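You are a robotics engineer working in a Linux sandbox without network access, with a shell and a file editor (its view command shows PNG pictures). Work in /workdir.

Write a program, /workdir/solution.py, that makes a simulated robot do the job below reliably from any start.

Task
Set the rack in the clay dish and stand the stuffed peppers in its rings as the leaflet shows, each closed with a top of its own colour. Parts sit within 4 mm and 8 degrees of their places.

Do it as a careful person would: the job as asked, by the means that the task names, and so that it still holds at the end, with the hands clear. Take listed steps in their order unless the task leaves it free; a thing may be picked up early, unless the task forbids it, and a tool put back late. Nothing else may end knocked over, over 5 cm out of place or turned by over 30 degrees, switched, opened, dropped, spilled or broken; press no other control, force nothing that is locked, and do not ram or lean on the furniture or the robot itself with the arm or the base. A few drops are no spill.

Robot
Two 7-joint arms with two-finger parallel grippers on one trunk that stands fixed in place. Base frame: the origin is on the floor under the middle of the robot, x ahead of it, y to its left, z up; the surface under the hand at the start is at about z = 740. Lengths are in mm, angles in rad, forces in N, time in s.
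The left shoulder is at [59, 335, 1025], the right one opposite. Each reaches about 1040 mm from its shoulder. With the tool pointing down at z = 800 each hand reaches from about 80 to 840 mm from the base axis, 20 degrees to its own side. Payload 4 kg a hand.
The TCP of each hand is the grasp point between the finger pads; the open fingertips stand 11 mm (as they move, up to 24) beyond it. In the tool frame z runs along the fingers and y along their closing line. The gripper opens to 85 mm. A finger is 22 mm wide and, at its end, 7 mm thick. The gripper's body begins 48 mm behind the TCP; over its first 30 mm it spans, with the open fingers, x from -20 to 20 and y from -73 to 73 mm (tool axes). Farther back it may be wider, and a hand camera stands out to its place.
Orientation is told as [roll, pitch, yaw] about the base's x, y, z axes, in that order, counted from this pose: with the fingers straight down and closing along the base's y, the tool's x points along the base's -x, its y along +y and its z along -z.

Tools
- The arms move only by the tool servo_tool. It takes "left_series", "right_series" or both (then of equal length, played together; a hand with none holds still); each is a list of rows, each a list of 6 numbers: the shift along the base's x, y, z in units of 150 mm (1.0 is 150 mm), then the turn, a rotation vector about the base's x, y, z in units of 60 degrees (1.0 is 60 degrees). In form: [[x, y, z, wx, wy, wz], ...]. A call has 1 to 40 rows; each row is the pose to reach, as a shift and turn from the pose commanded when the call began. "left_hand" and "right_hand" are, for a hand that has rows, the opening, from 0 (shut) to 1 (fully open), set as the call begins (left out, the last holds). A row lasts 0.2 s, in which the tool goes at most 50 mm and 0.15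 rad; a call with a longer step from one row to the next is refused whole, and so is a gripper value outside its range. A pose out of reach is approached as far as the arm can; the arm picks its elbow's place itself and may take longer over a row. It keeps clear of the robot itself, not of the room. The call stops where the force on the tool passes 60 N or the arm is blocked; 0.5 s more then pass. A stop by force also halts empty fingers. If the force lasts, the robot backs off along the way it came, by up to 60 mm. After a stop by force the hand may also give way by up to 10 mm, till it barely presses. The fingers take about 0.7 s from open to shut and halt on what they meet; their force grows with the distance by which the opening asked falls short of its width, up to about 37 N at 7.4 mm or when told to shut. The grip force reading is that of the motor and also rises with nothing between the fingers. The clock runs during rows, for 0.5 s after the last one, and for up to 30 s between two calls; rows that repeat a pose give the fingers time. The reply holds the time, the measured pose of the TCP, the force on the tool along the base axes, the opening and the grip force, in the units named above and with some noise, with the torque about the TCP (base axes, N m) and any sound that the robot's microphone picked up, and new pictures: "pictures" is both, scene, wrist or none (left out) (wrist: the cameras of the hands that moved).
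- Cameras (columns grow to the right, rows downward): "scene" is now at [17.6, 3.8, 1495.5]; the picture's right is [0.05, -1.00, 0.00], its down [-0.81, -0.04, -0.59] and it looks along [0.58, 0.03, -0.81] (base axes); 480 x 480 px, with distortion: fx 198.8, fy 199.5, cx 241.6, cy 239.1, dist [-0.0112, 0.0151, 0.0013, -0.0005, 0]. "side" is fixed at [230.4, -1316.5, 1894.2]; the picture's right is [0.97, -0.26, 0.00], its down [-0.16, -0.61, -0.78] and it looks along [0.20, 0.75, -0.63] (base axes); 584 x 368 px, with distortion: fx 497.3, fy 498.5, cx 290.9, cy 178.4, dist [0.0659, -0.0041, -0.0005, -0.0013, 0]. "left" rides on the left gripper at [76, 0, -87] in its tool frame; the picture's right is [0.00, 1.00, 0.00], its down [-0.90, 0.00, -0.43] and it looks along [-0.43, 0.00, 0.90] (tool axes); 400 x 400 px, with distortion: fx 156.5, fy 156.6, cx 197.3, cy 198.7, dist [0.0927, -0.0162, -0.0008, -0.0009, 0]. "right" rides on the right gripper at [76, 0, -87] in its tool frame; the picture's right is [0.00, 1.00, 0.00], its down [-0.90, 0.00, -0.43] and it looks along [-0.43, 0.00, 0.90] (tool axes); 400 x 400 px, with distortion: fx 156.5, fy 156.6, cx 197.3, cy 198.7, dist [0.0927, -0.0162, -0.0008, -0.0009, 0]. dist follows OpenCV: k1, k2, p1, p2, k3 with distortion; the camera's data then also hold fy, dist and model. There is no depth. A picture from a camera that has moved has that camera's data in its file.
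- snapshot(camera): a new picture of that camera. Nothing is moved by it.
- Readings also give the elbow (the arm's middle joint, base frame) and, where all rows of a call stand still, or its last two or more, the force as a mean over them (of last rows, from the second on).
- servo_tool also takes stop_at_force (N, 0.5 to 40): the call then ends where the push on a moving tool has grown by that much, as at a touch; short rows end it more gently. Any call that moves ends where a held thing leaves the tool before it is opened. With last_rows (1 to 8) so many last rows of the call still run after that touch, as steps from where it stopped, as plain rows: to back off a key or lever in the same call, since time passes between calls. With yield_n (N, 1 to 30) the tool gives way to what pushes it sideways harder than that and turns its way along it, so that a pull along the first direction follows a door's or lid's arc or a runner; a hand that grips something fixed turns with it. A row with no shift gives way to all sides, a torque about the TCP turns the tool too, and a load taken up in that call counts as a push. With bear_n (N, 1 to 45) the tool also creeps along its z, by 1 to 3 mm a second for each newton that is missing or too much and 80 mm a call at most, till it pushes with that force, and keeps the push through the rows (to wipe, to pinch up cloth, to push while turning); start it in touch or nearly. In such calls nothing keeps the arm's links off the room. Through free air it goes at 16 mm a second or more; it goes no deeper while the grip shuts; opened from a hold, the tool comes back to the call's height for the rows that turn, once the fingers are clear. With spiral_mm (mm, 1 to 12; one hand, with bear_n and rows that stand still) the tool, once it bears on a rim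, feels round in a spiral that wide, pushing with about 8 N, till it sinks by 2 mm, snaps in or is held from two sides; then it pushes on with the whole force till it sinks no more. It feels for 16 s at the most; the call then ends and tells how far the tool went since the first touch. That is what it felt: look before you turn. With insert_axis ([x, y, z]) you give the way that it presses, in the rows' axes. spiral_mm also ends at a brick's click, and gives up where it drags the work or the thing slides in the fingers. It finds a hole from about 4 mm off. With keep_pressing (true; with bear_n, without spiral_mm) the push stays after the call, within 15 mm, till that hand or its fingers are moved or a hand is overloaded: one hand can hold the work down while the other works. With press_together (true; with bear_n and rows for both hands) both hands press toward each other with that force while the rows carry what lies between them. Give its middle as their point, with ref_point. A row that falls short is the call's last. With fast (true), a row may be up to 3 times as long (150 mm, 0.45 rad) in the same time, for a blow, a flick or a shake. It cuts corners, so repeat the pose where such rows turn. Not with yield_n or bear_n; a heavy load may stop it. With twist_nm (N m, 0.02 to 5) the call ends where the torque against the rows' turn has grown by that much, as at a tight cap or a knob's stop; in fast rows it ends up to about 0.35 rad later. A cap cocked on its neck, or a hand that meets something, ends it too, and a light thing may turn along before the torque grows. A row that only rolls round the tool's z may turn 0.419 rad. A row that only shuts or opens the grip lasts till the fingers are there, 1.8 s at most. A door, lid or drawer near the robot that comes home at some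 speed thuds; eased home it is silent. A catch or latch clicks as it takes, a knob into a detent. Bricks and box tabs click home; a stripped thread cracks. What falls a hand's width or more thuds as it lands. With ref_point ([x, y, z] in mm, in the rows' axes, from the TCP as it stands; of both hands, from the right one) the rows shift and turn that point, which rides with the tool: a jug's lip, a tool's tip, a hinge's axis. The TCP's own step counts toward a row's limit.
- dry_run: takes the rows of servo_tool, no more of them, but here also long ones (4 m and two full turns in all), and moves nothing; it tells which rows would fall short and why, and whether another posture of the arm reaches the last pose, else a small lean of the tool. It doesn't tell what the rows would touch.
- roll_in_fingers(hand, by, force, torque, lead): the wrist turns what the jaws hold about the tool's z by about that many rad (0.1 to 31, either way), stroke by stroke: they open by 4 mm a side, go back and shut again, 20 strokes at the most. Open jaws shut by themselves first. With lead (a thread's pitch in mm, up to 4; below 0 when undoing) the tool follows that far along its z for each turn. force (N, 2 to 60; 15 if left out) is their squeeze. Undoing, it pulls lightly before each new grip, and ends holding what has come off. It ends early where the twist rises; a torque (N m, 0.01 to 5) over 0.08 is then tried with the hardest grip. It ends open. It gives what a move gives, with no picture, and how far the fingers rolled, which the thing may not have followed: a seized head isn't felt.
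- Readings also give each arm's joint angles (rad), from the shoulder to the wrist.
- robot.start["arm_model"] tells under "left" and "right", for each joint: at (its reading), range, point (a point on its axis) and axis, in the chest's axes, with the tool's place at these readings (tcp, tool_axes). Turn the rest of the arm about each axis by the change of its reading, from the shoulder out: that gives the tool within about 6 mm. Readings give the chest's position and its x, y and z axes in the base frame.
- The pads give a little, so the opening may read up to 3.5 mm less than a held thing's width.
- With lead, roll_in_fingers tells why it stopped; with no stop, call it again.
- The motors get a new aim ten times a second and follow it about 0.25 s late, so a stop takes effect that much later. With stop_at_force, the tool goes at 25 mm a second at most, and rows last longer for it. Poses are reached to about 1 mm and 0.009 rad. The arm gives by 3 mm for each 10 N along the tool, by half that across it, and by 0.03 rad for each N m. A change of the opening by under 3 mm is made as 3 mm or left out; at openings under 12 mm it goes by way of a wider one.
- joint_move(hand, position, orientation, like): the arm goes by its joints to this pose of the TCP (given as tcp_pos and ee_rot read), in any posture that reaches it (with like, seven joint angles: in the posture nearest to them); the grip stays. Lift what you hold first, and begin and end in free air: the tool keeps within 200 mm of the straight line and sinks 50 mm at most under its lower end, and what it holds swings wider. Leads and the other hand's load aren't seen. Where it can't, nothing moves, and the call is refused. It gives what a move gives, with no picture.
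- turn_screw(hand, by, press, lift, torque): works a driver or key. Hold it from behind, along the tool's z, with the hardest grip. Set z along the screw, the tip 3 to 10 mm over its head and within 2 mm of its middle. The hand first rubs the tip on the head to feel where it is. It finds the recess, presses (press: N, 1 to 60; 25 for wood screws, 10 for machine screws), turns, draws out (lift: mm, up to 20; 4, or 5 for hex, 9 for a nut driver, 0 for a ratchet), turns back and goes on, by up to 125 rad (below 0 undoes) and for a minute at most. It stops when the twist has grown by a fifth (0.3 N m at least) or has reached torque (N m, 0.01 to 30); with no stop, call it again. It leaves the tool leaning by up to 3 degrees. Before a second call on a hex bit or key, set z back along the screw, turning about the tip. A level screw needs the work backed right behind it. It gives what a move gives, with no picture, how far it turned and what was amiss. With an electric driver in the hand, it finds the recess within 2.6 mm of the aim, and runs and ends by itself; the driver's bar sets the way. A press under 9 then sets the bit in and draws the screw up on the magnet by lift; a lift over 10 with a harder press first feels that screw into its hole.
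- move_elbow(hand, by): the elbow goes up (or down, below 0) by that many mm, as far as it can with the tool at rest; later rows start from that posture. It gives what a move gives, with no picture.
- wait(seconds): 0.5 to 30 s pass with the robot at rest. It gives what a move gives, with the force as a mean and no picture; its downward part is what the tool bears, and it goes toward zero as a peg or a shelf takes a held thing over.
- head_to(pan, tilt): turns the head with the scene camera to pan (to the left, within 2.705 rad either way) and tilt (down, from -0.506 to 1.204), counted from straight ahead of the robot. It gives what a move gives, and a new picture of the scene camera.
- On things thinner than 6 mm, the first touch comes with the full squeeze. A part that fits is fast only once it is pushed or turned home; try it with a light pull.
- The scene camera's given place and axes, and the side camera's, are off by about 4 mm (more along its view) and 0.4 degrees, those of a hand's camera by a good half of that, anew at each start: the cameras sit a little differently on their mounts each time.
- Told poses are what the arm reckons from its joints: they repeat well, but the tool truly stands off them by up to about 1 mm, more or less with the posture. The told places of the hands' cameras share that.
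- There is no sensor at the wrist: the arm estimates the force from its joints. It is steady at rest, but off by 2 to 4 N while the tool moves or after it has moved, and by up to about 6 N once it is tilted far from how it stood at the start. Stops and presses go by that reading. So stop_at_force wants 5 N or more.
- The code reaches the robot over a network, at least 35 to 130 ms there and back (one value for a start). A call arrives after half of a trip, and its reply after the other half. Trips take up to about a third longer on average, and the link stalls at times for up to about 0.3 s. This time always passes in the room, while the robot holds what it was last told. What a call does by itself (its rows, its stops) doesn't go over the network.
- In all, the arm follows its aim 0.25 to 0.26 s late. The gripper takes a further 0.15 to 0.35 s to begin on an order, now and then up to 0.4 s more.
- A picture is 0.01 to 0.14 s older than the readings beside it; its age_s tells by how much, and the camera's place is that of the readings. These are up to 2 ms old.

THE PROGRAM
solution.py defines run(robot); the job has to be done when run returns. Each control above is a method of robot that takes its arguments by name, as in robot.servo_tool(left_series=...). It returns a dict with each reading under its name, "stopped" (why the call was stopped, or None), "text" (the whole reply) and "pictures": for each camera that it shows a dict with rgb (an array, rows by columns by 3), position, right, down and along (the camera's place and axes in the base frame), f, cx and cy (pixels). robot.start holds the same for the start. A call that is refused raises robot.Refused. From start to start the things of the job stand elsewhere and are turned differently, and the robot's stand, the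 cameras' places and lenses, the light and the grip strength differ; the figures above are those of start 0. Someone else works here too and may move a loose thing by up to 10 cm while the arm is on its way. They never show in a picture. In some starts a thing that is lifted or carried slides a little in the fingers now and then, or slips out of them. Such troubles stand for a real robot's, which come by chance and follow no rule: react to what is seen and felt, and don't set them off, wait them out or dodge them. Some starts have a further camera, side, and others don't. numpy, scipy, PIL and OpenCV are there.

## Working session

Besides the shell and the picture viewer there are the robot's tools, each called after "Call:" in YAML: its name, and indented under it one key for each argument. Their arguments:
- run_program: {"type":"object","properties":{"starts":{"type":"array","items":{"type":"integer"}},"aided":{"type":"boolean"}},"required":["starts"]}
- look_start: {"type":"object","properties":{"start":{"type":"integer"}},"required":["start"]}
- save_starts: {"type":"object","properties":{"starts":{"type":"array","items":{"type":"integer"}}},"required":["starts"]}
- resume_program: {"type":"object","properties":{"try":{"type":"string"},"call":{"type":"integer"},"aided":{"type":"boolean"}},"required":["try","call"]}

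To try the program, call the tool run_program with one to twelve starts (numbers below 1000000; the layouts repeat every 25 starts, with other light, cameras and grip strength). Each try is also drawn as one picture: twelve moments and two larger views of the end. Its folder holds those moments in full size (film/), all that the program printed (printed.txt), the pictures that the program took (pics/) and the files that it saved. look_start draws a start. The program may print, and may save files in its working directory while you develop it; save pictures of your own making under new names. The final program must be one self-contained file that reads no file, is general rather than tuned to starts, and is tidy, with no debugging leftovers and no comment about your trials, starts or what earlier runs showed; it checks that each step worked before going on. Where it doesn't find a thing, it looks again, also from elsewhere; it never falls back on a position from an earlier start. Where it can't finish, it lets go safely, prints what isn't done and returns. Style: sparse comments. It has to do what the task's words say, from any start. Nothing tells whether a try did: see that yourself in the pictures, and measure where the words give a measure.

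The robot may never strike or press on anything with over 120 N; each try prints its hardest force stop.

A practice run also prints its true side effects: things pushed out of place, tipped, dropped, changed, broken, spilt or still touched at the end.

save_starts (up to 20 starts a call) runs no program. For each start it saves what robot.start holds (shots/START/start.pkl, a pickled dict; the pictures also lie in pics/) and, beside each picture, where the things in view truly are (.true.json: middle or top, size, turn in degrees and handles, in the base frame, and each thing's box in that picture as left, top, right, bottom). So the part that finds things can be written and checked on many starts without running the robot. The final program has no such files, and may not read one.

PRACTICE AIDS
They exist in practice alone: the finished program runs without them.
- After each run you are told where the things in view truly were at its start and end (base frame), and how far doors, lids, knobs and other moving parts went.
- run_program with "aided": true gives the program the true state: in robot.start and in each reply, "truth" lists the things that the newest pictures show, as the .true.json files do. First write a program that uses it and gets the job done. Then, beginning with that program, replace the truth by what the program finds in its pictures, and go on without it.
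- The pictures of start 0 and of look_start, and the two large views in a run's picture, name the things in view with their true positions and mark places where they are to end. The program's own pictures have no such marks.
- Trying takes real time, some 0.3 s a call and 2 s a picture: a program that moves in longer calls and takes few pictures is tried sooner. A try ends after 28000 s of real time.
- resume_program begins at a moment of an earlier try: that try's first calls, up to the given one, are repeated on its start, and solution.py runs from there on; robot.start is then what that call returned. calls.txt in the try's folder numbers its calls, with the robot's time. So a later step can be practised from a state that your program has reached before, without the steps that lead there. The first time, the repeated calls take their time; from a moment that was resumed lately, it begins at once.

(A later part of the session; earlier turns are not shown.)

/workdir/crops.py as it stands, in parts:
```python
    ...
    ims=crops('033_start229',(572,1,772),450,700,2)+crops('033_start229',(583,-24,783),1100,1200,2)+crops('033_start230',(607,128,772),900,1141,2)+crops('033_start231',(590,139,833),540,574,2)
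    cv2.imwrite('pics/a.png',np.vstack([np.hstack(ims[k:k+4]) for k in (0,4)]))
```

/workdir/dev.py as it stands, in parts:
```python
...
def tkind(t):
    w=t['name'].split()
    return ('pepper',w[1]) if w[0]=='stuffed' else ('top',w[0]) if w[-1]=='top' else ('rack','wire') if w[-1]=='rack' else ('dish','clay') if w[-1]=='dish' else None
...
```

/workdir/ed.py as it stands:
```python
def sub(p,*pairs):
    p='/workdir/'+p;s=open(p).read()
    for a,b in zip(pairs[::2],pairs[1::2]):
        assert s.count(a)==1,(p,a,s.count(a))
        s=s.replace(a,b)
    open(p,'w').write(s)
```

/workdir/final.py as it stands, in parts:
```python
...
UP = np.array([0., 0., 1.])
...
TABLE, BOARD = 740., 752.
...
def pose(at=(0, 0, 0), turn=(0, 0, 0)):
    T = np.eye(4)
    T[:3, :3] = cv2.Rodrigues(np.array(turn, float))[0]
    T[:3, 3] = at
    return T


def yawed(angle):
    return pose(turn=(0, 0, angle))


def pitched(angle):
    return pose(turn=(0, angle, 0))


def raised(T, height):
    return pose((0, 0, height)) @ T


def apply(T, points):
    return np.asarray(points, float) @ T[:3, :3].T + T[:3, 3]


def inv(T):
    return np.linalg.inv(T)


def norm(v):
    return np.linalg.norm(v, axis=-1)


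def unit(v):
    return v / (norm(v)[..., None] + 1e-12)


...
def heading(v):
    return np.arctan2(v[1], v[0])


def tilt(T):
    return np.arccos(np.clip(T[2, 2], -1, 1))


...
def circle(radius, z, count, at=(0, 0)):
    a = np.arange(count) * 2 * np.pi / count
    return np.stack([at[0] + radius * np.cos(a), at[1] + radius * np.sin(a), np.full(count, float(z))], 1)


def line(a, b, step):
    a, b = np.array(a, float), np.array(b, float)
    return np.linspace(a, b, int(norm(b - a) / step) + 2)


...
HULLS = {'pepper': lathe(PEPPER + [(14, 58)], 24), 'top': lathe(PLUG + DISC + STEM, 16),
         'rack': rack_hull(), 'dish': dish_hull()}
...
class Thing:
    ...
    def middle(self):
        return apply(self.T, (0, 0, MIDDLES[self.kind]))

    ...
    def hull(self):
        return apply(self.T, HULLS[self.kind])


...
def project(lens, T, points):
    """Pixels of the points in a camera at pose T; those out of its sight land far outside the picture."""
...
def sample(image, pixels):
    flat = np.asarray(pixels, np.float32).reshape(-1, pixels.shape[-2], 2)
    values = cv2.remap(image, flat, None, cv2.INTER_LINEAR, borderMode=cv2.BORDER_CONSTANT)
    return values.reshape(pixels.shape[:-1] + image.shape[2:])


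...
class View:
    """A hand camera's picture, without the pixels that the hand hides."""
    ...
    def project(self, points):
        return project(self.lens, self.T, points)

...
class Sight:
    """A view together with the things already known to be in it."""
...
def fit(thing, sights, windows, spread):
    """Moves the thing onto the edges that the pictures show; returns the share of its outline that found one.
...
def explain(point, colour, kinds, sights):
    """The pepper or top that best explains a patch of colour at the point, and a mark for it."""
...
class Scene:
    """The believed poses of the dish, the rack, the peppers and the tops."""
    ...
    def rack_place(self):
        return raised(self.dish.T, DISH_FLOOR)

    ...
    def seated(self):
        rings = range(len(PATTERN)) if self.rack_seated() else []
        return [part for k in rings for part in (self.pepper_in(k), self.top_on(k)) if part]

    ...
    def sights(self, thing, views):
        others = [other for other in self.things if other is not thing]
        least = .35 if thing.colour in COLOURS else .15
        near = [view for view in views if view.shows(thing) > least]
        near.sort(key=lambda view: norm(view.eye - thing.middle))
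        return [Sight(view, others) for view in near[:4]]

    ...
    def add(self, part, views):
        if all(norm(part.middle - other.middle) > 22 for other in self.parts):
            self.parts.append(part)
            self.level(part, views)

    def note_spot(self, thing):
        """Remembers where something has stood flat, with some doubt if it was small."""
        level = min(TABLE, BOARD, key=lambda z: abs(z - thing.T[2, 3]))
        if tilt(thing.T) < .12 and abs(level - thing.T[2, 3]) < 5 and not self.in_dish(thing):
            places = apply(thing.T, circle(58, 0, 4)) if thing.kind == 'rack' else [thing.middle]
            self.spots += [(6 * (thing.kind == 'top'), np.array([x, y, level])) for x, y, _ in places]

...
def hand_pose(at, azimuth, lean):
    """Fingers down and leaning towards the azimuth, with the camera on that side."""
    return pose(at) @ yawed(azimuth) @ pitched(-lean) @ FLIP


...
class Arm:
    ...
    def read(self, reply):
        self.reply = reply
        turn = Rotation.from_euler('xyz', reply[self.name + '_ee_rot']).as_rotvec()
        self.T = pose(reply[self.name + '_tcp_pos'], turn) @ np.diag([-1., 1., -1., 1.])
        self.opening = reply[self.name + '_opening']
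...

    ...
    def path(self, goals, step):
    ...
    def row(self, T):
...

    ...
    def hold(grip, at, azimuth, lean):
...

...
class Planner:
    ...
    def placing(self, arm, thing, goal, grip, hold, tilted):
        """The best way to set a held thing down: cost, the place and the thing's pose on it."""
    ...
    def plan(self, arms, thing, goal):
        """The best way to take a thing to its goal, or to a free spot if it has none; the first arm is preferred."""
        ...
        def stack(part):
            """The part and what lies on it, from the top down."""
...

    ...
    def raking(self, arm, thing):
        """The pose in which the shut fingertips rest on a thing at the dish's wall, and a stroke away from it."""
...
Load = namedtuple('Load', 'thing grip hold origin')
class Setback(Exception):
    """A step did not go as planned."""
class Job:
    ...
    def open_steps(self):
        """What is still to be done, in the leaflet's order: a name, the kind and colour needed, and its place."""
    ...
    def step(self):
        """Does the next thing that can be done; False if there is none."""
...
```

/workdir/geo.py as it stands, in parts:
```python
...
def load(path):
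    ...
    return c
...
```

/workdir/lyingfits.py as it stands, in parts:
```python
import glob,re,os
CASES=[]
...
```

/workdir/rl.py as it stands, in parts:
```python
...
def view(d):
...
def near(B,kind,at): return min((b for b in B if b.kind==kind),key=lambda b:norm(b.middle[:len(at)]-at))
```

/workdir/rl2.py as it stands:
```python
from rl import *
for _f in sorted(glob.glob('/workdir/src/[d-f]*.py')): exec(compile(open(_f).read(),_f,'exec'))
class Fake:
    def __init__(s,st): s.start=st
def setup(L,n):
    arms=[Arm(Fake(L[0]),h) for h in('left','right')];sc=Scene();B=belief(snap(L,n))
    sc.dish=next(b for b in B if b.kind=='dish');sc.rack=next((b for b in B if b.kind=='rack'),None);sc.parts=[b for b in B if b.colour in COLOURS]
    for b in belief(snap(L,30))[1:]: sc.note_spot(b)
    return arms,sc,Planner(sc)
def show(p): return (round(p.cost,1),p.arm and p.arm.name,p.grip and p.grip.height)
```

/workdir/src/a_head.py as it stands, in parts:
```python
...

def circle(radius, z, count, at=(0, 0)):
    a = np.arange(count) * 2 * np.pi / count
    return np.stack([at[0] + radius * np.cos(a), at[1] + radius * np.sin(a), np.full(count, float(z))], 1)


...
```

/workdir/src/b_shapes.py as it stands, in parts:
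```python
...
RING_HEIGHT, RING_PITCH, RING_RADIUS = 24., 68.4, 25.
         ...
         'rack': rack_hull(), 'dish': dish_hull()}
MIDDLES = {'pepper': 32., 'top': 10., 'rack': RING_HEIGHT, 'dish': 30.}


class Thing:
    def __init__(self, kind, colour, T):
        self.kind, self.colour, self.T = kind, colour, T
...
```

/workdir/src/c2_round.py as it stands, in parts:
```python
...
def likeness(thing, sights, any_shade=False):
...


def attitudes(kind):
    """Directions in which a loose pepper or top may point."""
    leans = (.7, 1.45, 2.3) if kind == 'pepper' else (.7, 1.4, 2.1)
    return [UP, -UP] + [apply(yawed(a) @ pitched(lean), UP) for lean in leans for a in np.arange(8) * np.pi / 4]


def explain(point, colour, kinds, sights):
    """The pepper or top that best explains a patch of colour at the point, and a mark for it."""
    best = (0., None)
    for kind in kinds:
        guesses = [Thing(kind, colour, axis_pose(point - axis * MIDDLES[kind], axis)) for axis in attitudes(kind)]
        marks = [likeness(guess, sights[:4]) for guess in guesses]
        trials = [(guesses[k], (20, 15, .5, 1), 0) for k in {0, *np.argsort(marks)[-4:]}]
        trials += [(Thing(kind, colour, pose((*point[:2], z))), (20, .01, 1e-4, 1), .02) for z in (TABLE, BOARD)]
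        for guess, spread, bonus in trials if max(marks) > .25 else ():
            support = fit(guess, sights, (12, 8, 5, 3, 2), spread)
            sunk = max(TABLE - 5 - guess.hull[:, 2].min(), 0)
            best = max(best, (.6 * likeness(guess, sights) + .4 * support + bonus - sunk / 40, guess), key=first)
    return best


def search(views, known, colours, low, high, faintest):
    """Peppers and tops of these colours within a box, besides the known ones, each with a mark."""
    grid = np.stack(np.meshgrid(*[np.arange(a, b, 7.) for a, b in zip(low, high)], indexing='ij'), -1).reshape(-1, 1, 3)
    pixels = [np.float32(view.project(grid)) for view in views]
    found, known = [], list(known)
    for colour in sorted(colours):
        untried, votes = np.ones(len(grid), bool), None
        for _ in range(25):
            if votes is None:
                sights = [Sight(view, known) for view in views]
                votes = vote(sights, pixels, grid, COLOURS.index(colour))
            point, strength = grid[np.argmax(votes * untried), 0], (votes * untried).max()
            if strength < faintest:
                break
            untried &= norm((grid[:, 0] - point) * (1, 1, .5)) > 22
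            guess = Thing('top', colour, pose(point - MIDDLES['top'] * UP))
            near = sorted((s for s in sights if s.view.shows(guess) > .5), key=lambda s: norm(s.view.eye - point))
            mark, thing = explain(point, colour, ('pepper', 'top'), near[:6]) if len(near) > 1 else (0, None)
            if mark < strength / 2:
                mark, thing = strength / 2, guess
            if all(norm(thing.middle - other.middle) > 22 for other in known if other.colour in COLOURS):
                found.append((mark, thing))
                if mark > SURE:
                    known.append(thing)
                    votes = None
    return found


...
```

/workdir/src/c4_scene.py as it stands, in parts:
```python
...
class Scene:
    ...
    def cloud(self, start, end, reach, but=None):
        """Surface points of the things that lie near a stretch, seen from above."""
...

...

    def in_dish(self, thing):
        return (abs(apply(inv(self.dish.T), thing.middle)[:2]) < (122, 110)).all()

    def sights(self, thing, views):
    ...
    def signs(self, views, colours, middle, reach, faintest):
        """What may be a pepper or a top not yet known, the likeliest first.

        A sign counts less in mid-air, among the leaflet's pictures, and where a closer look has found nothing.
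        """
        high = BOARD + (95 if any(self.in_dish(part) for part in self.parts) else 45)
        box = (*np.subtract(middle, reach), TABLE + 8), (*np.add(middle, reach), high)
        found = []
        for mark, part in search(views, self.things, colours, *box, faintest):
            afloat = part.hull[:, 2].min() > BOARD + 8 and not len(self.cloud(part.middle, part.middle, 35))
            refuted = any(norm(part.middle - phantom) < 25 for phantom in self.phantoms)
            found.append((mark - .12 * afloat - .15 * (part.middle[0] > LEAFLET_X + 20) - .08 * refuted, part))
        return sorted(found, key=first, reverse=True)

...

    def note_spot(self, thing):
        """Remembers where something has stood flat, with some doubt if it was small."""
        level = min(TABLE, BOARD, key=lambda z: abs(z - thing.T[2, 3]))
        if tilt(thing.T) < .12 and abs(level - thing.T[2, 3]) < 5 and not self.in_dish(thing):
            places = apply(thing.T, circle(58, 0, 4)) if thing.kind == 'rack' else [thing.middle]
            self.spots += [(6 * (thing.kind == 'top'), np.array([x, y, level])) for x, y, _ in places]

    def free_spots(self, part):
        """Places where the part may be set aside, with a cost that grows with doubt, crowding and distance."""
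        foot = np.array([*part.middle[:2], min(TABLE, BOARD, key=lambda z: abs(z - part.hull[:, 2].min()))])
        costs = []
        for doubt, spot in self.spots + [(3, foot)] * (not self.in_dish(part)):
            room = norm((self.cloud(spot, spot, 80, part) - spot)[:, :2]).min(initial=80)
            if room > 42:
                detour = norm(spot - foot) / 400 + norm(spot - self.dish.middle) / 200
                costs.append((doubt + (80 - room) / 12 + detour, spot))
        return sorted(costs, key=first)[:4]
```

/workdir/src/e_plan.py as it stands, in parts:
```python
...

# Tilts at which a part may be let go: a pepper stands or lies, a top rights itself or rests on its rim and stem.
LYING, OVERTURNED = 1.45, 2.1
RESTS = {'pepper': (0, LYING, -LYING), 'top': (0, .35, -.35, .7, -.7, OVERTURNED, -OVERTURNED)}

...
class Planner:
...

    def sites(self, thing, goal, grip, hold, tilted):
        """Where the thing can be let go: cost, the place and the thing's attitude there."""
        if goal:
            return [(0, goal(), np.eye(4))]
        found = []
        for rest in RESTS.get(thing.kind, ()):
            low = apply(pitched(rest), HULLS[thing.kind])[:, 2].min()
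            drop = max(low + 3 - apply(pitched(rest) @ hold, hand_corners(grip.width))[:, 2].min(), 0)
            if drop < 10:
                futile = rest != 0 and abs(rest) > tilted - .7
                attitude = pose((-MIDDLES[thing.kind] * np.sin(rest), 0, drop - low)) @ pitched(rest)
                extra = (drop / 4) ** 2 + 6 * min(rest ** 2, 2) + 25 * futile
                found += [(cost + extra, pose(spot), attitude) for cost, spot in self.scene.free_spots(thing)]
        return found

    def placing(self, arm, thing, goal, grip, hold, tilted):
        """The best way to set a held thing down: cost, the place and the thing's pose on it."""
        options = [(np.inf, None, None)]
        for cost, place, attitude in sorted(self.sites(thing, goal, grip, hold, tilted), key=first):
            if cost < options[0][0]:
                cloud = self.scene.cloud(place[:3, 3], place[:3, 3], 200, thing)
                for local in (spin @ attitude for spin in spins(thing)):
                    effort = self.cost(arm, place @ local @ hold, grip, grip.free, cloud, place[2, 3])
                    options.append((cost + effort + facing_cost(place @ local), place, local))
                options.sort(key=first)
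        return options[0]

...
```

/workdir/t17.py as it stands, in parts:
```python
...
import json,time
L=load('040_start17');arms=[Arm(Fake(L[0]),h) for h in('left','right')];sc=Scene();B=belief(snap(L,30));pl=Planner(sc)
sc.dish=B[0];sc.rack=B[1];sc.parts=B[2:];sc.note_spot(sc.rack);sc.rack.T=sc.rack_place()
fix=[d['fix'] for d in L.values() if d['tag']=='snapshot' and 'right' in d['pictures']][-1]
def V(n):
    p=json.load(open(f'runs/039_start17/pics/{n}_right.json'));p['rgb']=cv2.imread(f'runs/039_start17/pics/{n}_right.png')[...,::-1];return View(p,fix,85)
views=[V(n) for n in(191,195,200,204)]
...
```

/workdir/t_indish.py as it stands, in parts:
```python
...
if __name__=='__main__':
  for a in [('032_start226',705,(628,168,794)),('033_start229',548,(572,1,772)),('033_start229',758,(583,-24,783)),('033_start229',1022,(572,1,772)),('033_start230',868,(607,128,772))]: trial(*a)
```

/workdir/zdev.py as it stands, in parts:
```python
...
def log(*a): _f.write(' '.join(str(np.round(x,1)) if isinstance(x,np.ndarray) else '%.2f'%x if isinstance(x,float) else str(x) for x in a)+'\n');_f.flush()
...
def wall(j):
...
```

```bash
cd /workdir && cp -r src src_bak6 && grep -n "LYING" src/*.py && python - <<'E'
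from ed import sub
sub('src/c2_round.py','''def attitudes(kind):
    """Directions in which a loose pepper or top may point."""
    leans = (.7, 1.45, 2.3) if kind == 'pepper' else (.7, 1.4, 2.1)
    return [UP, -UP] + [apply(yawed(a) @ pitched(lean), UP) for lean in leans for a in np.arange(8) * np.pi / 4]
''','''def guesses(kind, colour, middle, tilts):
    """A pepper or a top with its middle at a point, tilted by each of the angles towards all sides."""
    turns = [yawed(k * np.pi / 4) @ pitched(angle) for angle in tilts for k in range(8 if 0 < angle < 3 else 1)]
    return [Thing(kind, colour, pose(middle) @ turn @ pose(-MIDDLES[kind] * UP)) for turn in turns]
''','''        guesses = [Thing(kind, colour, axis_pose(point - axis * MIDDLES[kind], axis)) for axis in attitudes(kind)]
        marks = [likeness(guess, sights[:4]) for guess in guesses]
        trials = [(guesses[k], (20, 15, .5, 1), 0) for k in {0, *np.argsort(marks)[-4:]}]
        trials += [(Thing(kind, colour, pose((*point[:2], z))), (20, .01, 1e-4, 1), .02) for z in (TABLE, BOARD)]
        for guess, spread, bonus in trials if max(marks) > .25 else ():
''','''        loose = guesses(kind, colour, point, (0, .7, LYING, OVERTURNED, np.pi))
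        marks = [likeness(guess, sights[:4]) for guess in loose]
        if max(marks) < .25:
            continue
        trials = [(loose[k], (20, 15, .5, 1), 0) for k in {0, *np.argsort(marks)[-4:]}]
        trials += [(Thing(kind, colour, pose((*point[:2], z))), (20, .01, 1e-4, 1), .02) for z in (TABLE, BOARD)]
        if kind == 'pepper':
            lying = [guess for z in (TABLE, BOARD) for guess in guesses(kind, colour, (*point[:2], z + 22.5), [LYING])]
            lying.sort(key=lambda guess: likeness(guess, sights[:4]))
            trials += [(guess, (20, 3, .05, 1), .02) for guess in lying[-3:]]
        for guess, spread, bonus in trials:
''')
sub('src/e_plan.py','''LYING, OVERTURNED = 1.45, 2.1
''','')
sub('src/b_shapes.py','''MIDDLES = {'pepper': 32., 'top': 10., 'rack': RING_HEIGHT, 'dish': 30.}
''','''MIDDLES = {'pepper': 32., 'top': 10., 'rack': RING_HEIGHT, 'dish': 30.}

# The tilt of a pepper on its side and of a top that rests on its rim and stem.
LYING, OVERTURNED = 1.45, 2.1
''')
sub('src/e_plan.py','''# Tilts at which a part may be let go: a pepper stands or lies, a top rights itself or rests on its rim and stem.''','''# Tilts at which a part may be let go; a top rights itself from a small one.''')
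E
grep -n "axis_pose" src/*.py *.py | grep -v "^final\|^solution\|p1_old" | cut -c1-100; cat > t_expl.py <<'E'
from rl2 import *
from lyingfits import CASES
import time
new=explain;src=open('src_bak6/c2_round.py').read();exec(src[src.index('def attitudes'):src.index('def search')].replace('def explain','def old'))
if 'axis_pose' not in globals():
    def axis_pose(at, axis): return pose(at) @ yawed(heading(axis)) @ pitched(np.arccos(np.clip(axis[2], -1, 1)))
rng=np.random.default_rng(0);seen=set();cur=None;R=[]
for name,n,res,c,k,t,tt,e,ok in CASES:
    if not ok or k!=sys.argv[1] or name<'024' or (name,c,tt,n//150) in seen or name=='032_start226': continue
    seen.add((name,c,tt,n//150))
    if cur!=name:
        try: L=load(name);cur=name
        except Exception: continue
    S=[d for d in L.values() if d['tag']=='snapshot' and d['n']<=n][-2:];arms,sc,pl=setup(L,n)
    tr=[x for d in S for x in d['truth'] if tkind(x) and tkind(x)[:2]==(k,c) and x['tilt']==tt]
    if not tr: continue
    C=np.array(tr[0]['centre']);th=near(sc.parts,k,C);si=sc.sights(th,[view(d) for d in S])
    if len(si)<2: continue
    for _ in range(3):
        p=C+rng.normal(0,6,3)+(0,0,5);row=[]
        for f in(old,new):
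            m,g=f(p,c,[k],si);row+=[m,g is not None and abs(np.degrees(tilt(g.T))-tt)<15 and norm(apply(g.T,(0,0,30 if k=='pepper' else 17.5))-C)<7]
        R.append(row)
        if not(row[1] and row[3]): print(name,n,tt,np.round(row,2))
print(len(R),np.mean(R,0))
E
timeout 560 python t_expl.py pepper; python t17.py | head -1
```

```text
src/e_plan.py:20:LYING, OVERTURNED = 1.45, 2.1
src/e_plan.py:21:RESTS = {'pepper': (0, LYING, -LYING), 'top': (0, .35, -.35, .7, -.7, OVERTURNED, -OVERTURNED)}
src/e_plan.py:41:            across = pose(ENDS.height * UP) @ pitched(-LYING) @ pose(-ENDS.height * UP)
src/a_head.py:80:def axis_pose(at, axis):
flips.py:15:        ax=apply(yawed(a)@pitched(np.radians(t['tilt'])),UP);th=Thing('top',c,axis_pose(
028_start150 285 83 [0.77 0.   0.89 1.  ]
028_start155 210 83 [0.71 0.   0.81 1.  ]
028_start160 906 83 [0.83 0.   0.99 1.  ]
029_start180 176 83 [0.65 0.   0.96 1.  ]
029_start180 409 83 [0.7  0.   0.85 1.  ]
029_start180 467 83 [0.71 0.   0.69 0.  ]
029_start180 467 83 [0.62 0.   0.82 1.  ]
033_start227 1074 83 [0.73 0.   0.74 0.  ]
033_start227 1074 83 [0.73 0.   0.86 1.  ]
033_start230 216 83 [0.72 0.   0.83 1.  ]
033_start230 216 83 [0.74 0.   0.74 0.  ]
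036_start236 436 83 [0.73 0.   0.8  1.  ]
036_start250 352 83 [0.71 0.   0.76 1.  ]
036_start252 272 83 [0.72 0.   0.74 0.  ]
037_start250 556 83 [0.76 0.   0.82 1.  ]
038_start280 308 83 [0.7  0.   0.86 1.  ]
038_start284 305 83 [0.74 0.   0.88 1.  ]
038_start284 305 83 [0.62 0.   0.9  1.  ]
038_start286 275 83 [0.75 0.   0.91 1.  ]
038_start286 275 83 [0.72 0.   0.92 1.  ]
038_start286 275 83 [0.73 0.   0.92 1.  ]
84 [0.83 0.75 0.87 0.95]
0.7529660502336837 [ 731.44 -238.88  783.22] [-0.33  0.52 -0.79]
```

```bash
cd /workdir && python - <<'E'
from t17 import *
si=[Sight(v,[t for t in sc.things if t is not y]) for v in views]
for pt in ([725,-230.],[731,-239.]):
  for z in(TABLE,BOARD):
    for g in guesses('pepper','yellow',(*pt,z+22.5),[LYING]):
        l=likeness(g,si);h=np.degrees(heading(g.T[:3,2]));s=fit(g,si,(12,8,5,3,2),(20,3,.05,1))
        if l>.45: print(pt,z,round(h),'l0 %.2f -> %.2f'%(l,.6*likeness(g,si)+.4*s),g.middle.round(),round(np.degrees(heading(g.T[:3,2]))),round(np.degrees(tilt(g.T))))
E
```

```text
[725, -230.0] 740.0 0 l0 0.62 -> 0.44 [ 723. -237.  768.] 14 82
[725, -230.0] 740.0 45 l0 0.62 -> 0.48 [ 729. -234.  764.] 48 83
[725, -230.0] 740.0 90 l0 0.68 -> 0.51 [ 725. -232.  756.] 99 87
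[725, -230.0] 740.0 135 l0 0.65 -> 0.50 [ 728. -232.  757.] 123 86
[725, -230.0] 740.0 180 l0 0.63 -> 0.53 [ 736. -235.  769.] 165 84
[725, -230.0] 740.0 -135 l0 0.66 -> 0.57 [ 735. -233.  766.] -151 84
[725, -230.0] 740.0 -90 l0 0.61 -> 0.50 [ 727. -234.  765.] -68 81
[725, -230.0] 740.0 -45 l0 0.64 -> 0.87 [ 734. -244.  775.] -55 84
[725, -230.0] 752.0 0 l0 0.60 -> 0.43 [ 721. -234.  774.] 14 83
[725, -230.0] 752.0 45 l0 0.58 -> 0.45 [ 721. -245.  773.] 60 82
[725, -230.0] 752.0 90 l0 0.58 -> 0.44 [ 728. -235.  776.] 104 85
[725, -230.0] 752.0 135 l0 0.57 -> 0.47 [ 737. -242.  776.] 132 84
[725, -230.0] 752.0 180 l0 0.60 -> 0.57 [ 735. -231.  772.] -169 83
[725, -230.0] 752.0 -135 l0 0.60 -> 0.55 [ 736. -229.  773.] -147 83
[725, -230.0] 752.0 -90 l0 0.55 -> 0.35 [ 728. -218.  773.] -90 83
[725, -230.0] 752.0 -45 l0 0.59 -> 0.76 [ 733. -243.  777.] -58 80
[731, -239.0] 740.0 0 l0 0.66 -> 0.51 [ 739. -236.  763.] 4 84
[731, -239.0] 740.0 45 l0 0.66 -> 0.48 [ 731. -233.  761.] 54 81
[731, -239.0] 740.0 90 l0 0.65 -> 0.49 [ 728. -232.  760.] 98 87
[731, -239.0] 740.0 135 l0 0.63 -> 0.51 [ 737. -241.  771.] 144 85
[731, -239.0] 740.0 180 l0 0.69 -> 0.53 [ 734. -235.  766.] -173 82
[731, -239.0] 740.0 -135 l0 0.70 -> 0.58 [ 735. -235.  764.] -153 85
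[731, -239.0] 740.0 -90 l0 0.64 -> 0.86 [ 734. -244.  775.] -55 84
[731, -239.0] 740.0 -45 l0 0.75 -> 0.87 [ 734. -244.  775.] -55 84
[731, -239.0] 752.0 0 l0 0.66 -> 0.52 [ 739. -232.  772.] -2 84
[731, -239.0] 752.0 45 l0 0.64 -> 0.47 [ 722. -240.  773.] 45 84
[731, -239.0] 752.0 90 l0 0.62 -> 0.54 [ 733. -246.  775.] 109 87
[731, -239.0] 752.0 135 l0 0.59 -> 0.53 [ 735. -247.  776.] 112 87
[731, -239.0] 752.0 180 l0 0.68 -> 0.53 [ 737. -236.  771.] 166 86
[731, -239.0] 752.0 -135 l0 0.67 -> 0.56 [ 734. -232.  771.] -155 86
[731, -239.0] 752.0 -90 l0 0.65 -> 0.86 [ 734. -244.  776.] -55 84
[731, -239.0] 752.0 -45 l0 0.79 -> 0.87 [ 734. -244.  776.] -55 84
```

```bash
cd /workdir && python - <<'E'
from ed import sub
sub('src/c2_round.py','''            lying = [guess for z in (TABLE, BOARD) for guess in guesses(kind, colour, (*point[:2], z + 22.5), [LYING])]
            lying.sort(key=lambda guess: likeness(guess, sights[:4]))
            trials += [(guess, (20, 3, .05, 1), .02) for guess in lying[-3:]]
''','''            lying = guesses(kind, colour, (*point[:2], BOARD + 16), [LYING])
            trials += [(guess, (20, 5, .05, 1), .02) for guess in lying]
''')
s=open('src/a_head.py').read();a=s.index('def axis_pose');b=s.index('def circle');open('src/a_head.py','w').write(s[:a]+s[b:])
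E
timeout 500 python t_expl.py pepper | grep -v " 1.  \]$"; python t17.py | head -1; cat t_survey.py
```

```text
0.8891372310565778 [ 734.2  -243.94  775.68] [ 0.57 -0.82  0.11]
from rl3 import *
from multiprocessing import Pool
def one(r):
    L=load(r);V,T=first_views(L);sc=Scene();t0=time.time();sc.update(V,SURE)
    return r,len(sc.parts),*report(sc,T),round(time.time()-t0)
if __name__=='__main__':
    R=[os.path.basename(p) for a in sys.argv[1:] for p in sorted(glob.glob('runs/'+a+'*')) if os.path.exists(p+'/log.pkl')]
    with Pool(2) as P:
        out=P.map(one,R)
    for o in out:
        if o[1]!=14 or o[2] or o[3]: print(*o)
    print(len(out),'surveys, mean time',np.mean([o[-1] for o in out]))
```

```bash
cd /workdir && (OMP_NUM_THREADS=1 python -u t_expl.py pepper > t_expl.txt 2>&1 &) ; python - <<'E'
from t17 import *
si=[Sight(v,[t for t in sc.things if t is not y]) for v in views]
t=time.time();explain(np.array([725,-230,775.]),'yellow',['pepper'],si);print(time.time()-t)
t=time.time();explain(np.array([725,-230,775.]),'yellow',['top'],si);print(time.time()-t)
E
sleep 420; tail -4 t_expl.txt; uptime
```

```text
0.45459723472595215
0.3975687026977539
038_start286 275 83 [0.75 0.   0.91 1.  ]
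038_start286 275 83 [0.72 0.   0.91 1.  ]
038_start286 275 83 [0.73 0.   0.92 1.  ]
84 [0.83 0.75 0.88 1.  ]
 11:36:40 up 10:07,  0 users,  load average: 0.00, 0.13, 0.24
```

```bash
cd /workdir; cat t_lying.py; ls runs/038*/lite.pkl | wc -l
```

```text
from rl2 import *
import time
from multiprocessing import Pool
CASES=[('028_start160',282),('028_start150',230),('028_start155',160),('028_start158',215),('028_start159',130)]
def one(a):
    (name,n),seed=a;L=load(name);arms,sc,pl=setup(L,n);rng=np.random.default_rng(seed);out=[]
    for _ in range(int(sys.argv[2])):
        arms,sc,pl=setup(L,n);kind=sys.argv[1]
        k=next(k for k in range(7) if not sc.pepper_in(k)) if kind=='pepper' else 0
        th=next(p for p in sc.parts if p.kind==kind and p.colour==PATTERN[k][0] and p not in sc.seated())
        goal=partial(sc.pepper_place,k) if kind=='pepper' else partial(sc.top_place,0,sc.pepper_in(0))
        lean=1.45 if kind=='pepper' else 2.1
        while True:
            at=np.array([rng.uniform(470,830),rng.uniform(-350,300)+sc.dish.middle[1]-75,0]);T=pose(at)@yawed(rng.uniform(0,6.3))@pitched(lean)
            th.T=raised(T,752-apply(T,HULLS[kind])[:,2].min());c=sc.cloud(th.middle,th.middle,70,th)
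            def gap():
                q=abs(apply(inv(sc.dish.T),th.hull));wall=norm((q[:,:2]-(98,86)).clip(0))-20;ear=norm(np.c_[(q[:,:2]-(132,33)).clip(0),(33-q[:,2]).clip(0)])
                return min(wall[q[:,2]<41].min(),ear.min())
            if gap()<.5: continue
            if len(sys.argv)>3:
                while gap()>1: th.T=pose(unit((sc.dish.middle-th.middle)*(1,1,0))*max(gap()/2,.5))@th.T
            c=np.vstack([p.hull for p in sc.parts if p is not th])
            if norm(c[::2,None]-th.hull[::4]).min()>5: break
        s=f'{name[4:]} {th.middle[:2].round()} {np.degrees(heading(th.T[:3,2])):.0f} {lean:.1f}:';order=sorted(arms,key=lambda a:-a.side*th.middle[1])
        for i in range(5):
            g=goal;p=pl.plan(order,th,g)
            if p.cost>25:
                q=pl.plan(order,th,None)
                if q.cost<p.cost-10: p,g=q,None
            if p.cost==np.inf: s+=' BLOCKED '+str(pl.obstacle(order,th,()));break
            s+=f' {p.cost:.0f}{"G" if g else "a"}{p.grip.height}'
            if g: break
            c,place,local=pl.placing(p.arm,th,None,p.grip,p.hold,tilt(th.T));th.T=place@local
            if kind=='top' and tilt(th.T)<1: th.T=place
        else: s+=' LOOP'
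        out.append(s)
    return out
if __name__=='__main__':
    with Pool(2) as P: R=sum(P.map(one,[(c,i) for i,c in enumerate(CASES)]),[])
    for s in R:
        if 'LOOP' in s or 'BLOCKED' in s or s.split(':')[1].count('a')>1: print(s)
    print(Counter(s.split(':')[1].count('a') for s in R if 'LOOP' not in s and 'BLOCKED' not in s),len(R))
12
```

```bash
cd /workdir && cat > t_sim.py <<'E'
"""t_sim.py N [seed]: decision logic with stubbed motion; a part slips and lands lying against its neighbours"""
from rl2 import *
import time
from multiprocessing import Pool
RUNS=[f'038_start{k}' for k in range(275,287)]+['040_start17']
def lite(name):
    L={d['n']:d for d in pickle.load(open(f'runs/{name}/lite.pkl','rb'))};return L[0],next(d['belief'] for d in L.values() if d['tag']=='snapshot' and len(d['belief'])>=16)
class Sim(Job):
    def __init__(s,st,B):
        s.arms=[Arm(Fake(st),h) for h in('left','right')];s.scene=sc=Scene();s.planner=Planner(sc);s.arm=s.arms[0];s.load=None;s.attempts=Counter();s.stuck=[];s.log=''
        B=[Thing(k,c,T.copy()) for k,c,T in B];sc.dish,sc.rack,sc.parts=B[0],B[1],B[2:];sc.track=lambda *a,**k:1
        for a in s.arms: a.look=lambda:None
    def use(s,a): s.arm=a
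    def inspect(s,*a): return []
    def lose(s,th,why): s.log+=f' [{th} stuck]';raise Setback(why)
    def rake(s,th):
        T,stroke=s.planner.raking(s.arm,th)
        if T is not None: s.log+=' rake';th.T=pose(stroke[:3,3]*.5)@th.T
    def pick(s,th,plan,v): th.T=th.T@plan.spin;s.scene.note_spot(th);s.load=Load(th,plan.grip,plan.hold,None);s.cost=plan.cost;return plan.hold
    def put(s,goal,hold,tilted):
        th=s.load.thing;c,place,local=s.planner.placing(s.arm,th,goal,s.load.grip,hold,tilted);th.T=place@local
        if th.kind=='top' and tilt(th.T)<1: th.T=place
        s.log+=f" {th.colour[0]}{th.kind[0]}{'G' if goal else 'a'}{s.cost:.0f}";s.load=None
def one(seed):
    rng=np.random.default_rng(seed);name=RUNS[seed%len(RUNS)];j=Sim(*lite(name));sc=j.scene;t0=time.time()
    for _ in range(1+(rng.random()<.2)): sc.note_spot(sc.rack)
    sc.rack.T=sc.rack_place();k=rng.choice([0,0,0,1,1,2,3,4,5,6,7,8,10])
    for i in range(k+1):
        name_,need,goal=j.open_steps()[0];th=min((p for p in sc.parts if (p.kind,p.colour)==need and p not in sc.seated()),key=lambda t:norm(t.middle-goal()[:3,3]))
        sc.note_spot(th)
        if i<k: th.T=goal()
    home=th.middle;others=[p for p in sc.parts if p is not th];C=np.vstack([p.hull[::2] for p in others])
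    def gap():
        q=abs(apply(inv(sc.dish.T),th.hull));wall=norm((q[:,:2]-(98,86)).clip(0))-20;ear=norm(np.c_[(q[:,:2]-(132,33)).clip(0),(33-q[:,2]).clip(0)])
        c=C[norm(C-th.middle)<80];return min(wall[q[:,2]<41].min(),ear.min(),norm(c[:,None]-th.hull[::3]).min(initial=50)-3)
    while True:
        at=home+(goal()[:3,3]-home)*rng.choice([0,rng.random()])+rng.normal(0,22,3);T=pose(at)@yawed(rng.uniform(0,6.3))@pitched(LYING if th.kind=='pepper' else OVERTURNED)@pose(-MIDDLES[th.kind]*UP)
        th.T=raised(T,752-apply(T,HULLS[th.kind])[:,2].min())
        if gap()>0 and th.middle[0]<sc.dish.middle[0]+200: break
    way=unit(rng.normal(0,1,3)*(1,1,0))
    for _ in range(rng.integers(30)):
        if gap()>1.5: th.T=pose(1.5*way)@th.T
    s=f'{seed} {name[9:]} k{k} {th.middle[:2].round()} {np.degrees(heading(th.T[:3,2])):.0f}:';ok='LOOP';n=len(j.open_steps())
    for _ in range(12):
        try:
            if not j.step(): ok='END';break
        except Setback: pass
        left=[x[0] for x in j.open_steps()]
        if name_ not in left: ok='ok' if len(left)>=n-1 else 'ORDER';break
        if len(left)<n: ok='ORDER';break
    return ok,s+j.log+f' {time.time()-t0:.0f}s'
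if __name__=='__main__':
    a=int(sys.argv[2]) if sys.argv[2:] else 0;S=range(a,a+int(sys.argv[1])) if sys.argv[1].isdigit() else eval(sys.argv[1]);R=[]
    with Pool(2) as P:
        for ok,s in P.imap(one,S):
            R.append(ok);print(ok,s[:230],flush=True)
    print(Counter(R))
E
OMP_NUM_THREADS=1 timeout 570 python t_sim.py 104 > sim_a.txt; grep -v "^ok" sim_a.txt; wc -l sim_a.txt
```

```text
ORDER 23 285 k2 [ 821. -405.] 23: rpa53 rpa47 rpa45 rpa45 rpa45 rpa45 rpa45 rpa45 gpG1 14s
Counter({'ok': 103, 'ORDER': 1})
105 sim_a.txt
```

```bash
cd /workdir && python - <<'E'
from ed import sub
sub('src/c4_scene.py',"""        return sorted(costs, key=first)[:4]""","""        return sorted(costs, key=first)""")
sub('src/e_plan.py','''    def sites(self, thing, goal, grip, hold, tilted):''','''    def spots(self, arm, thing):
        """The best few free spots that lie well apart and within the arm's reach."""
        chosen = []
        for cost, spot in self.scene.free_spots(thing):
            strain = arm.strain(hand_pose(spot + 60 * UP, heading(spot - arm.shoulder), .5))
            if strain < 12 and all(norm(spot - other) > 40 for _, other in chosen):
                chosen.append((cost, spot))
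        return chosen[:4]

    def sites(self, arm, thing, goal, grip, hold, tilted):''','''        found = []
        for rest in RESTS''','''        found, spots = [], self.spots(arm, thing)
        for rest in RESTS''','for cost, spot in self.scene.free_spots(thing)]','for cost, spot in spots]','self.sites(thing, goal','self.sites(arm, thing, goal')
E
(OMP_NUM_THREADS=1 python t_sim.py 520 > sim_b.txt 2>&1 &); sleep 570; grep -v "^ok" sim_b.txt; wc -l sim_b.txt
```

```text
ORDER 23 285 k2 [ 821. -405.] 23: rpa53 rpa47 rpa45 rpa45 rpa45 rpa45 rpa45 rpa45 gpG1 8s
ORDER 46 282 k0 [ 633. -231.] -133: [yellow pepper stuck] [yellow pepper stuck] [yellow pepper stuck] rpG1 13s
ORDER 81 278 k0 [657. -79.] 168: gpa4 ypa52 ypa49 ypa47 ypa47 ypa47 ypa47 ypa47 ypa47 rpG1 26s
ORDER 159 278 k2 [ 838. -314.] -19: rpa50 rpa47 rpa47 rpa47 rpa47 rpa47 rpa47 rpa47 gpG0 26s
ORDER 182 275 k0 [ 653. -243.] -154: [yellow pepper stuck] [yellow pepper stuck] [yellow pepper stuck] rpG1 13s
ORDER 191 284 k0 [ 831. -205.] 39: ypa60 ypa60 ypa60 ypa60 ypa60 ypa60 ypa60 ypa60 rpG2 6s
ORDER 211 278 k0 [ 670. -129.] -24: ypa49 ypa47 ypa47 ypa47 ypa47 ypa47 ypa47 ypa47 rpG1 20s
ORDER 237 278 k0 [ 665. -101.] 143: ypa50 ypa47 ypa47 ypa47 ypa47 ypa47 ypa47 ypa47 rpG1 20s
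ORDER 245 286 k2 [ 756. -171.] -53: rpa51 rpa48 rpa48 rpa48 rpa48 rpa48 rpa48 rpa48 gpG1 10s
ORDER 288 277 k2 [ 801. -328.] 137: rpa46 rpa46 rpa46 rpa46 rpa46 rpa46 rpa46 rpa46 gpG0 9s
ORDER 321 284 k0 [ 802. -238.] -27: ypa60 ypa60 ypa60 ypa60 ypa60 ypa60 ypa60 ypa60 rpG2 6s
ORDER 351 275 k0 [ 656. -234.] 64: [yellow pepper stuck] [yellow pepper stuck] [yellow pepper stuck] rpG1 13s
ORDER 353 277 k2 [ 782. -382.] 4: rpa57 rpa53 rpa46 rpa46 rpa46 rpa46 rpa46 rpa46 gpG0 9s
ORDER 387 285 k2 [ 761. -398.] -36: rpa55 rpa53 rpa47 rpa45 rpa45 rpa45 rpa45 rpa45 gpG1 8s
ORDER 427 286 k2 [678.  -0.] 170: rpa57 rpa50 rpa49 rpa48 rpa48 rpa48 rpa48 rpa48 gpG1 10s
ORDER 465 285 k0 [ 659. -324.] -151: [yellow pepper stuck] [yellow pepper stuck] [yellow pepper stuck] rpG0 11s
ORDER 468 275 k2 [ 787. -275.] 34: rpa60 rpa59 rpa59 rpa59 rpa59 rpa59 rpa59 rpa59 gpG0 5s
ORDER 481 275 k2 [ 784. -258.] 84: rpa60 rpa59 rpa59 rpa59 rpa59 rpa59 rpa59 rpa59 gpG0 6s
ORDER 491 285 k2 [ 769. -387.] 151: rpa46 rpa45 rpa45 rpa45 rpa45 rpa45 rpa45 rpa45 gpG1 8s
ORDER 510 278 k2 [ 815. -330.] 62: rpa50 rpa47 rpa47 rpa47 rpa47 rpa47 rpa47 rpa47 gpG0 23s
Counter({'ok': 500, 'ORDER': 20})
521 sim_b.txt
```

```bash
cd /workdir && python - <<'E'
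from ed import sub
s=open('src/c4_scene.py').read();a=s.index('    def note_spot');
s=s[:a]+'''    def footing(self, thing):
        """The point on the table or the board under a thing, and whether it stands flat there."""
        level = min(TABLE, BOARD, key=lambda z: abs(z - thing.hull[:, 2].min()))
        return np.array([*thing.middle[:2], level]), tilt(thing.T) < .12 and abs(level - thing.T[2, 3]) < 5

    def note_spot(self, thing):
        """Remembers where something has stood flat, with some doubt if it was small."""
        foot, flat = self.footing(thing)
        if flat and not self.in_dish(thing):
            offsets = circle(58, 0, 4) @ thing.T[:3, :3].T if thing.kind == 'rack' else [0]
            self.spots += [(6 * (thing.kind == 'top'), foot + offset) for offset in offsets]

    def free_spots(self, part):
        """Places where the part may be set aside, with a cost that grows with doubt, crowding and distance."""
        foot = self.footing(part)[0]
        known = [spot for _, spot in self.spots] + [at for at, flat in map(self.footing, self.things) if flat]
        spots = self.spots + [(3, foot)]
        spots += [(3, (a + b) / 2) for a, b in itertools.combinations(known, 2) if a[2] == b[2] == BOARD]
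        if FRONT:
            spots += [(4, at - (75, 0, 0)) for at in known if at[2] == TABLE and at[0] < self.dish.middle[0] - 150]
        points, costs = self.cloud(foot, foot, np.inf, part)[:, :2], []
        for doubt, spot in spots:
            room = norm(points - spot[:2]).min(initial=80)
            if room > 42 and not self.over_dish(spot):
                detour = norm(spot - foot) / 400 + norm(spot - self.dish.middle) / 200
                costs.append((doubt + (80 - room) / 12 + detour, spot))
        return sorted(costs, key=first)

import os
FRONT = int(os.environ.get('FRONT', 0))
'''
open('src/c4_scene.py','w').write(s)
sub('src/c4_scene.py','''    def in_dish(self, thing):
        return (abs(apply(inv(self.dish.T), thing.middle)[:2]) < (122, 110)).all()
''','''    def over_dish(self, point):
        return (abs(apply(inv(self.dish.T), point)[:2]) < (122, 110)).all()

    def in_dish(self, thing):
        return self.over_dish(thing.middle)
''')
E
BAD="[$(grep '^ORDER' sim_b.txt | awk '{printf "%s,",$2}')]"; echo $BAD > bad.txt
for f in 0 1; do FRONT=$f OMP_NUM_THREADS=1 timeout 280 python t_sim.py "$BAD" | grep -v "^ok"; done
```

```text
ORDER 23 285 k2 [ 821. -405.] 23: rpa53 rpa47 rpa45 rpa45 rpa45 rpa45 rpa45 rpa45 gpG1 9s
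ORDER 81 278 k0 [657. -79.] 168: gpa4 ypa52 ypa49 ypa47 ypa47 ypa47 ypa47 ypa47 ypa47 rpG1 32s
ORDER 159 278 k2 [ 838. -314.] -19: rpa50 rpa47 rpa47 rpa47 rpa47 rpa47 rpa47 rpa47 gpG0 31s
ORDER 211 278 k0 [ 670. -129.] -24: ypa49 ypa47 ypa47 ypa47 ypa47 ypa47 ypa47 ypa47 rpG1 26s
ORDER 237 278 k0 [ 665. -101.] 143: ypa50 ypa47 ypa47 ypa47 ypa47 ypa47 ypa47 ypa47 rpG1 24s
ORDER 387 285 k2 [ 761. -398.] -36: rpa55 rpa53 rpa47 rpa45 rpa45 rpa45 rpa45 rpa45 gpG1 9s
ORDER 465 285 k0 [ 659. -324.] -151: gpa8 [yellow pepper stuck] gpa8 [yellow pepper stuck] gpa5 [yellow pepper stuck] rpG0 36s
ORDER 468 275 k2 [ 787. -275.] 34: rpa60 rpa59 rpa59 rpa59 rpa59 rpa59 rpa59 rpa59 gpG0 8s
ORDER 481 275 k2 [ 784. -258.] 84: rpa60 rpa59 rpa59 rpa59 rpa59 rpa59 rpa59 rpa59 gpG0 8s
ORDER 491 285 k2 [ 769. -387.] 151: rpa46 rpa45 rpa45 rpa45 rpa45 rpa45 rpa45 rpa45 gpG1 8s
ORDER 510 278 k2 [ 815. -330.] 62: rpa50 rpa47 rpa47 rpa47 rpa47 rpa47 rpa47 rpa47 gpG0 26s
Counter({'ORDER': 11, 'ok': 9})
ORDER 23 285 k2 [ 821. -405.] 23: rpa53 rpa47 rpa45 rpa45 rpa45 rpa45 rpa45 rpa45 gpG1 9s
ORDER 81 278 k0 [657. -79.] 168: gpa4 ypa52 ypa49 ypa47 ypa47 ypa47 ypa47 ypa47 ypa47 rpG1 32s
ORDER 159 278 k2 [ 838. -314.] -19: rpa50 rpa47 rpa47 rpa47 rpa47 rpa47 rpa47 rpa47 gpG0 32s
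ORDER 211 278 k0 [ 670. -129.] -24: ypa49 ypa47 ypa47 ypa47 ypa47 ypa47 ypa47 ypa47 rpG1 27s
ORDER 237 278 k0 [ 665. -101.] 143: ypa50 ypa47 ypa47 ypa47 ypa47 ypa47 ypa47 ypa47 rpG1 25s
ORDER 387 285 k2 [ 761. -398.] -36: rpa55 rpa53 rpa47 rpa45 rpa45 rpa45 rpa45 rpa45 gpG1 10s
ORDER 465 285 k0 [ 659. -324.] -151: gpa8 [yellow pepper stuck] gpa8 [yellow pepper stuck] gpa5 [yellow pepper stuck] rpG0 42s
ORDER 468 275 k2 [ 787. -275.] 34: rpa60 rpa59 rpa59 rpa59 rpa59 rpa59 rpa59 rpa59 gpG0 9s
ORDER 481 275 k2 [ 784. -258.] 84: rpa60 rpa59 rpa59 rpa59 rpa59 rpa59 rpa59 rpa59 gpG0 9s
ORDER 491 285 k2 [ 769. -387.] 151: rpa46 rpa45 rpa45 rpa45 rpa45 rpa45 rpa45 rpa45 gpG1 9s
ORDER 510 278 k2 [ 815. -330.] 62: rpa50 rpa47 rpa47 rpa47 rpa47 rpa47 rpa47 rpa47 gpG0 29s
Counter({'ORDER': 11, 'ok': 9})
```

```bash
cd /workdir && cat > t_sim1.py <<'E'
import t_sim
from t_sim import *
_put=Sim.put
def put(s,goal,hold,tilted):
    th=s.load.thing;h=th.T@hold;_put(s,goal,hold,tilted)
    if s.log.count(' ')<4: print('  ',th,s.arm.name,s.load or '',round(s.cost),'hand lean %.2f in-thing lean %.2f'%(np.arccos(-h[2,2]),np.arccos(-hold[2,2])*np.sign(hold[0,2])),'->',th.middle.round(),th.T[:3,2].round(1),[(round(c),np.int32(p[:2]).tolist()) for c,p in s.planner.spots(s.arm,th)])
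Sim.put=put
for k in sys.argv[1:]: print(one(int(k))[1][:70])
E
FRONT=1 python t_sim1.py 211 468 23
```

```text
   yellow pepper right  49 hand lean 0.15 in-thing lean 1.60 -> [ 646. -107.  774.] [-0.7  0.7  0.1] [(3, [645, -106]), (8, [824, -235]), (8, [781, -256]), (9, [411, 256])]
   yellow pepper right  47 hand lean 0.15 in-thing lean -1.60 -> [ 646. -107.  774.] [-0.7  0.7  0.1] [(3, [645, -106]), (8, [824, -235]), (8, [781, -256]), (9, [411, 256])]
   yellow pepper right  47 hand lean 0.15 in-thing lean -1.60 -> [ 646. -107.  774.] [-0.7  0.7  0.1] [(3, [645, -106]), (8, [824, -235]), (8, [781, -256]), (9, [411, 256])]
211 278 k0 [ 670. -129.] -24: ypa49 ypa47 ypa47 ypa47 ypa47 ypa47 ypa4
   red pepper right  60 hand lean 0.54 in-thing lean 1.92 -> [ 807. -324.  774.] [0.9 0.5 0.1] [(4, [806, -323]), (7, [805, -212])]
   red pepper right  59 hand lean 0.31 in-thing lean 1.76 -> [ 807. -324.  774.] [0.9 0.5 0.1] [(4, [806, -323]), (7, [805, -212])]
   red pepper right  59 hand lean 0.31 in-thing lean 1.76 -> [ 807. -324.  774.] [0.9 0.5 0.1] [(4, [806, -323]), (7, [805, -212])]
468 275 k2 [ 787. -275.] 34: rpa60 rpa59 rpa59 rpa59 rpa59 rpa59 rpa59
   red pepper right  53 hand lean 0.47 in-thing lean 1.92 -> [ 773. -401.  774.] [0.3 1.  0.1] [(2, [772, -400])]
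   red pepper right  47 hand lean 0.41 in-thing lean -1.12 -> [ 773. -401.  774.] [-1.   0.3  0.1] [(2, [772, -400])]
   red pepper right  45 hand lean 0.33 in-thing lean -1.12 -> [ 773. -401.  774.] [-1.   0.3  0.1] [(2, [772, -400])]
23 285 k2 [ 821. -405.] 23: rpa53 rpa47 rpa45 rpa45 rpa45 rpa45 rpa45 
```

```bash
cd /workdir && python - <<'E'
from rl import *
import json
out=[]
for r in ['039_start12','039_start13','039_start17','038_start285']:
    F=sorted((f for f in glob.glob(f'runs/{r}/pics/*t.json')),key=lambda f:int(os.path.basename(f).split('_')[0]))[:8]
    xs,ys=np.arange(1000,0,-3.),np.arange(800,-800,-3.);P=np.stack(np.meshgrid(xs,ys,[740.],indexing='ij'),-1)[:,:,0];tot=0;W=0
    for f in F:
        p=json.load(open(f));p['rgb']=cv2.imread(f[:-4]+'png');v=View(p,np.eye(4),85);px=v.project(P);w=sample(v.clear,px)*(300/norm(P-v.eye))**12
        tot=tot+sample(v.rgb,px)*w[...,None];W=W+w
    im=np.uint8(tot/(W[...,None]+1e-12)).copy()
    for x in range(200,1000,100): cv2.putText(im,str(x),(0,(1000-x)//3+4),0,.4,(0,0,255));cv2.line(im,(30,(1000-x)//3),(533,(1000-x)//3),(255,0,0) if x==400 else (160,160,160))
    for y in range(-600,800,200): cv2.putText(im,str(y),((800-y)//3-10,325),0,.4,(0,0,255))
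    out.append(im)
cv2.imwrite('pics/a.png',np.vstack([np.hstack(out[:2]),np.hstack(out[2:])]))
E
```

```text
(no output)
```

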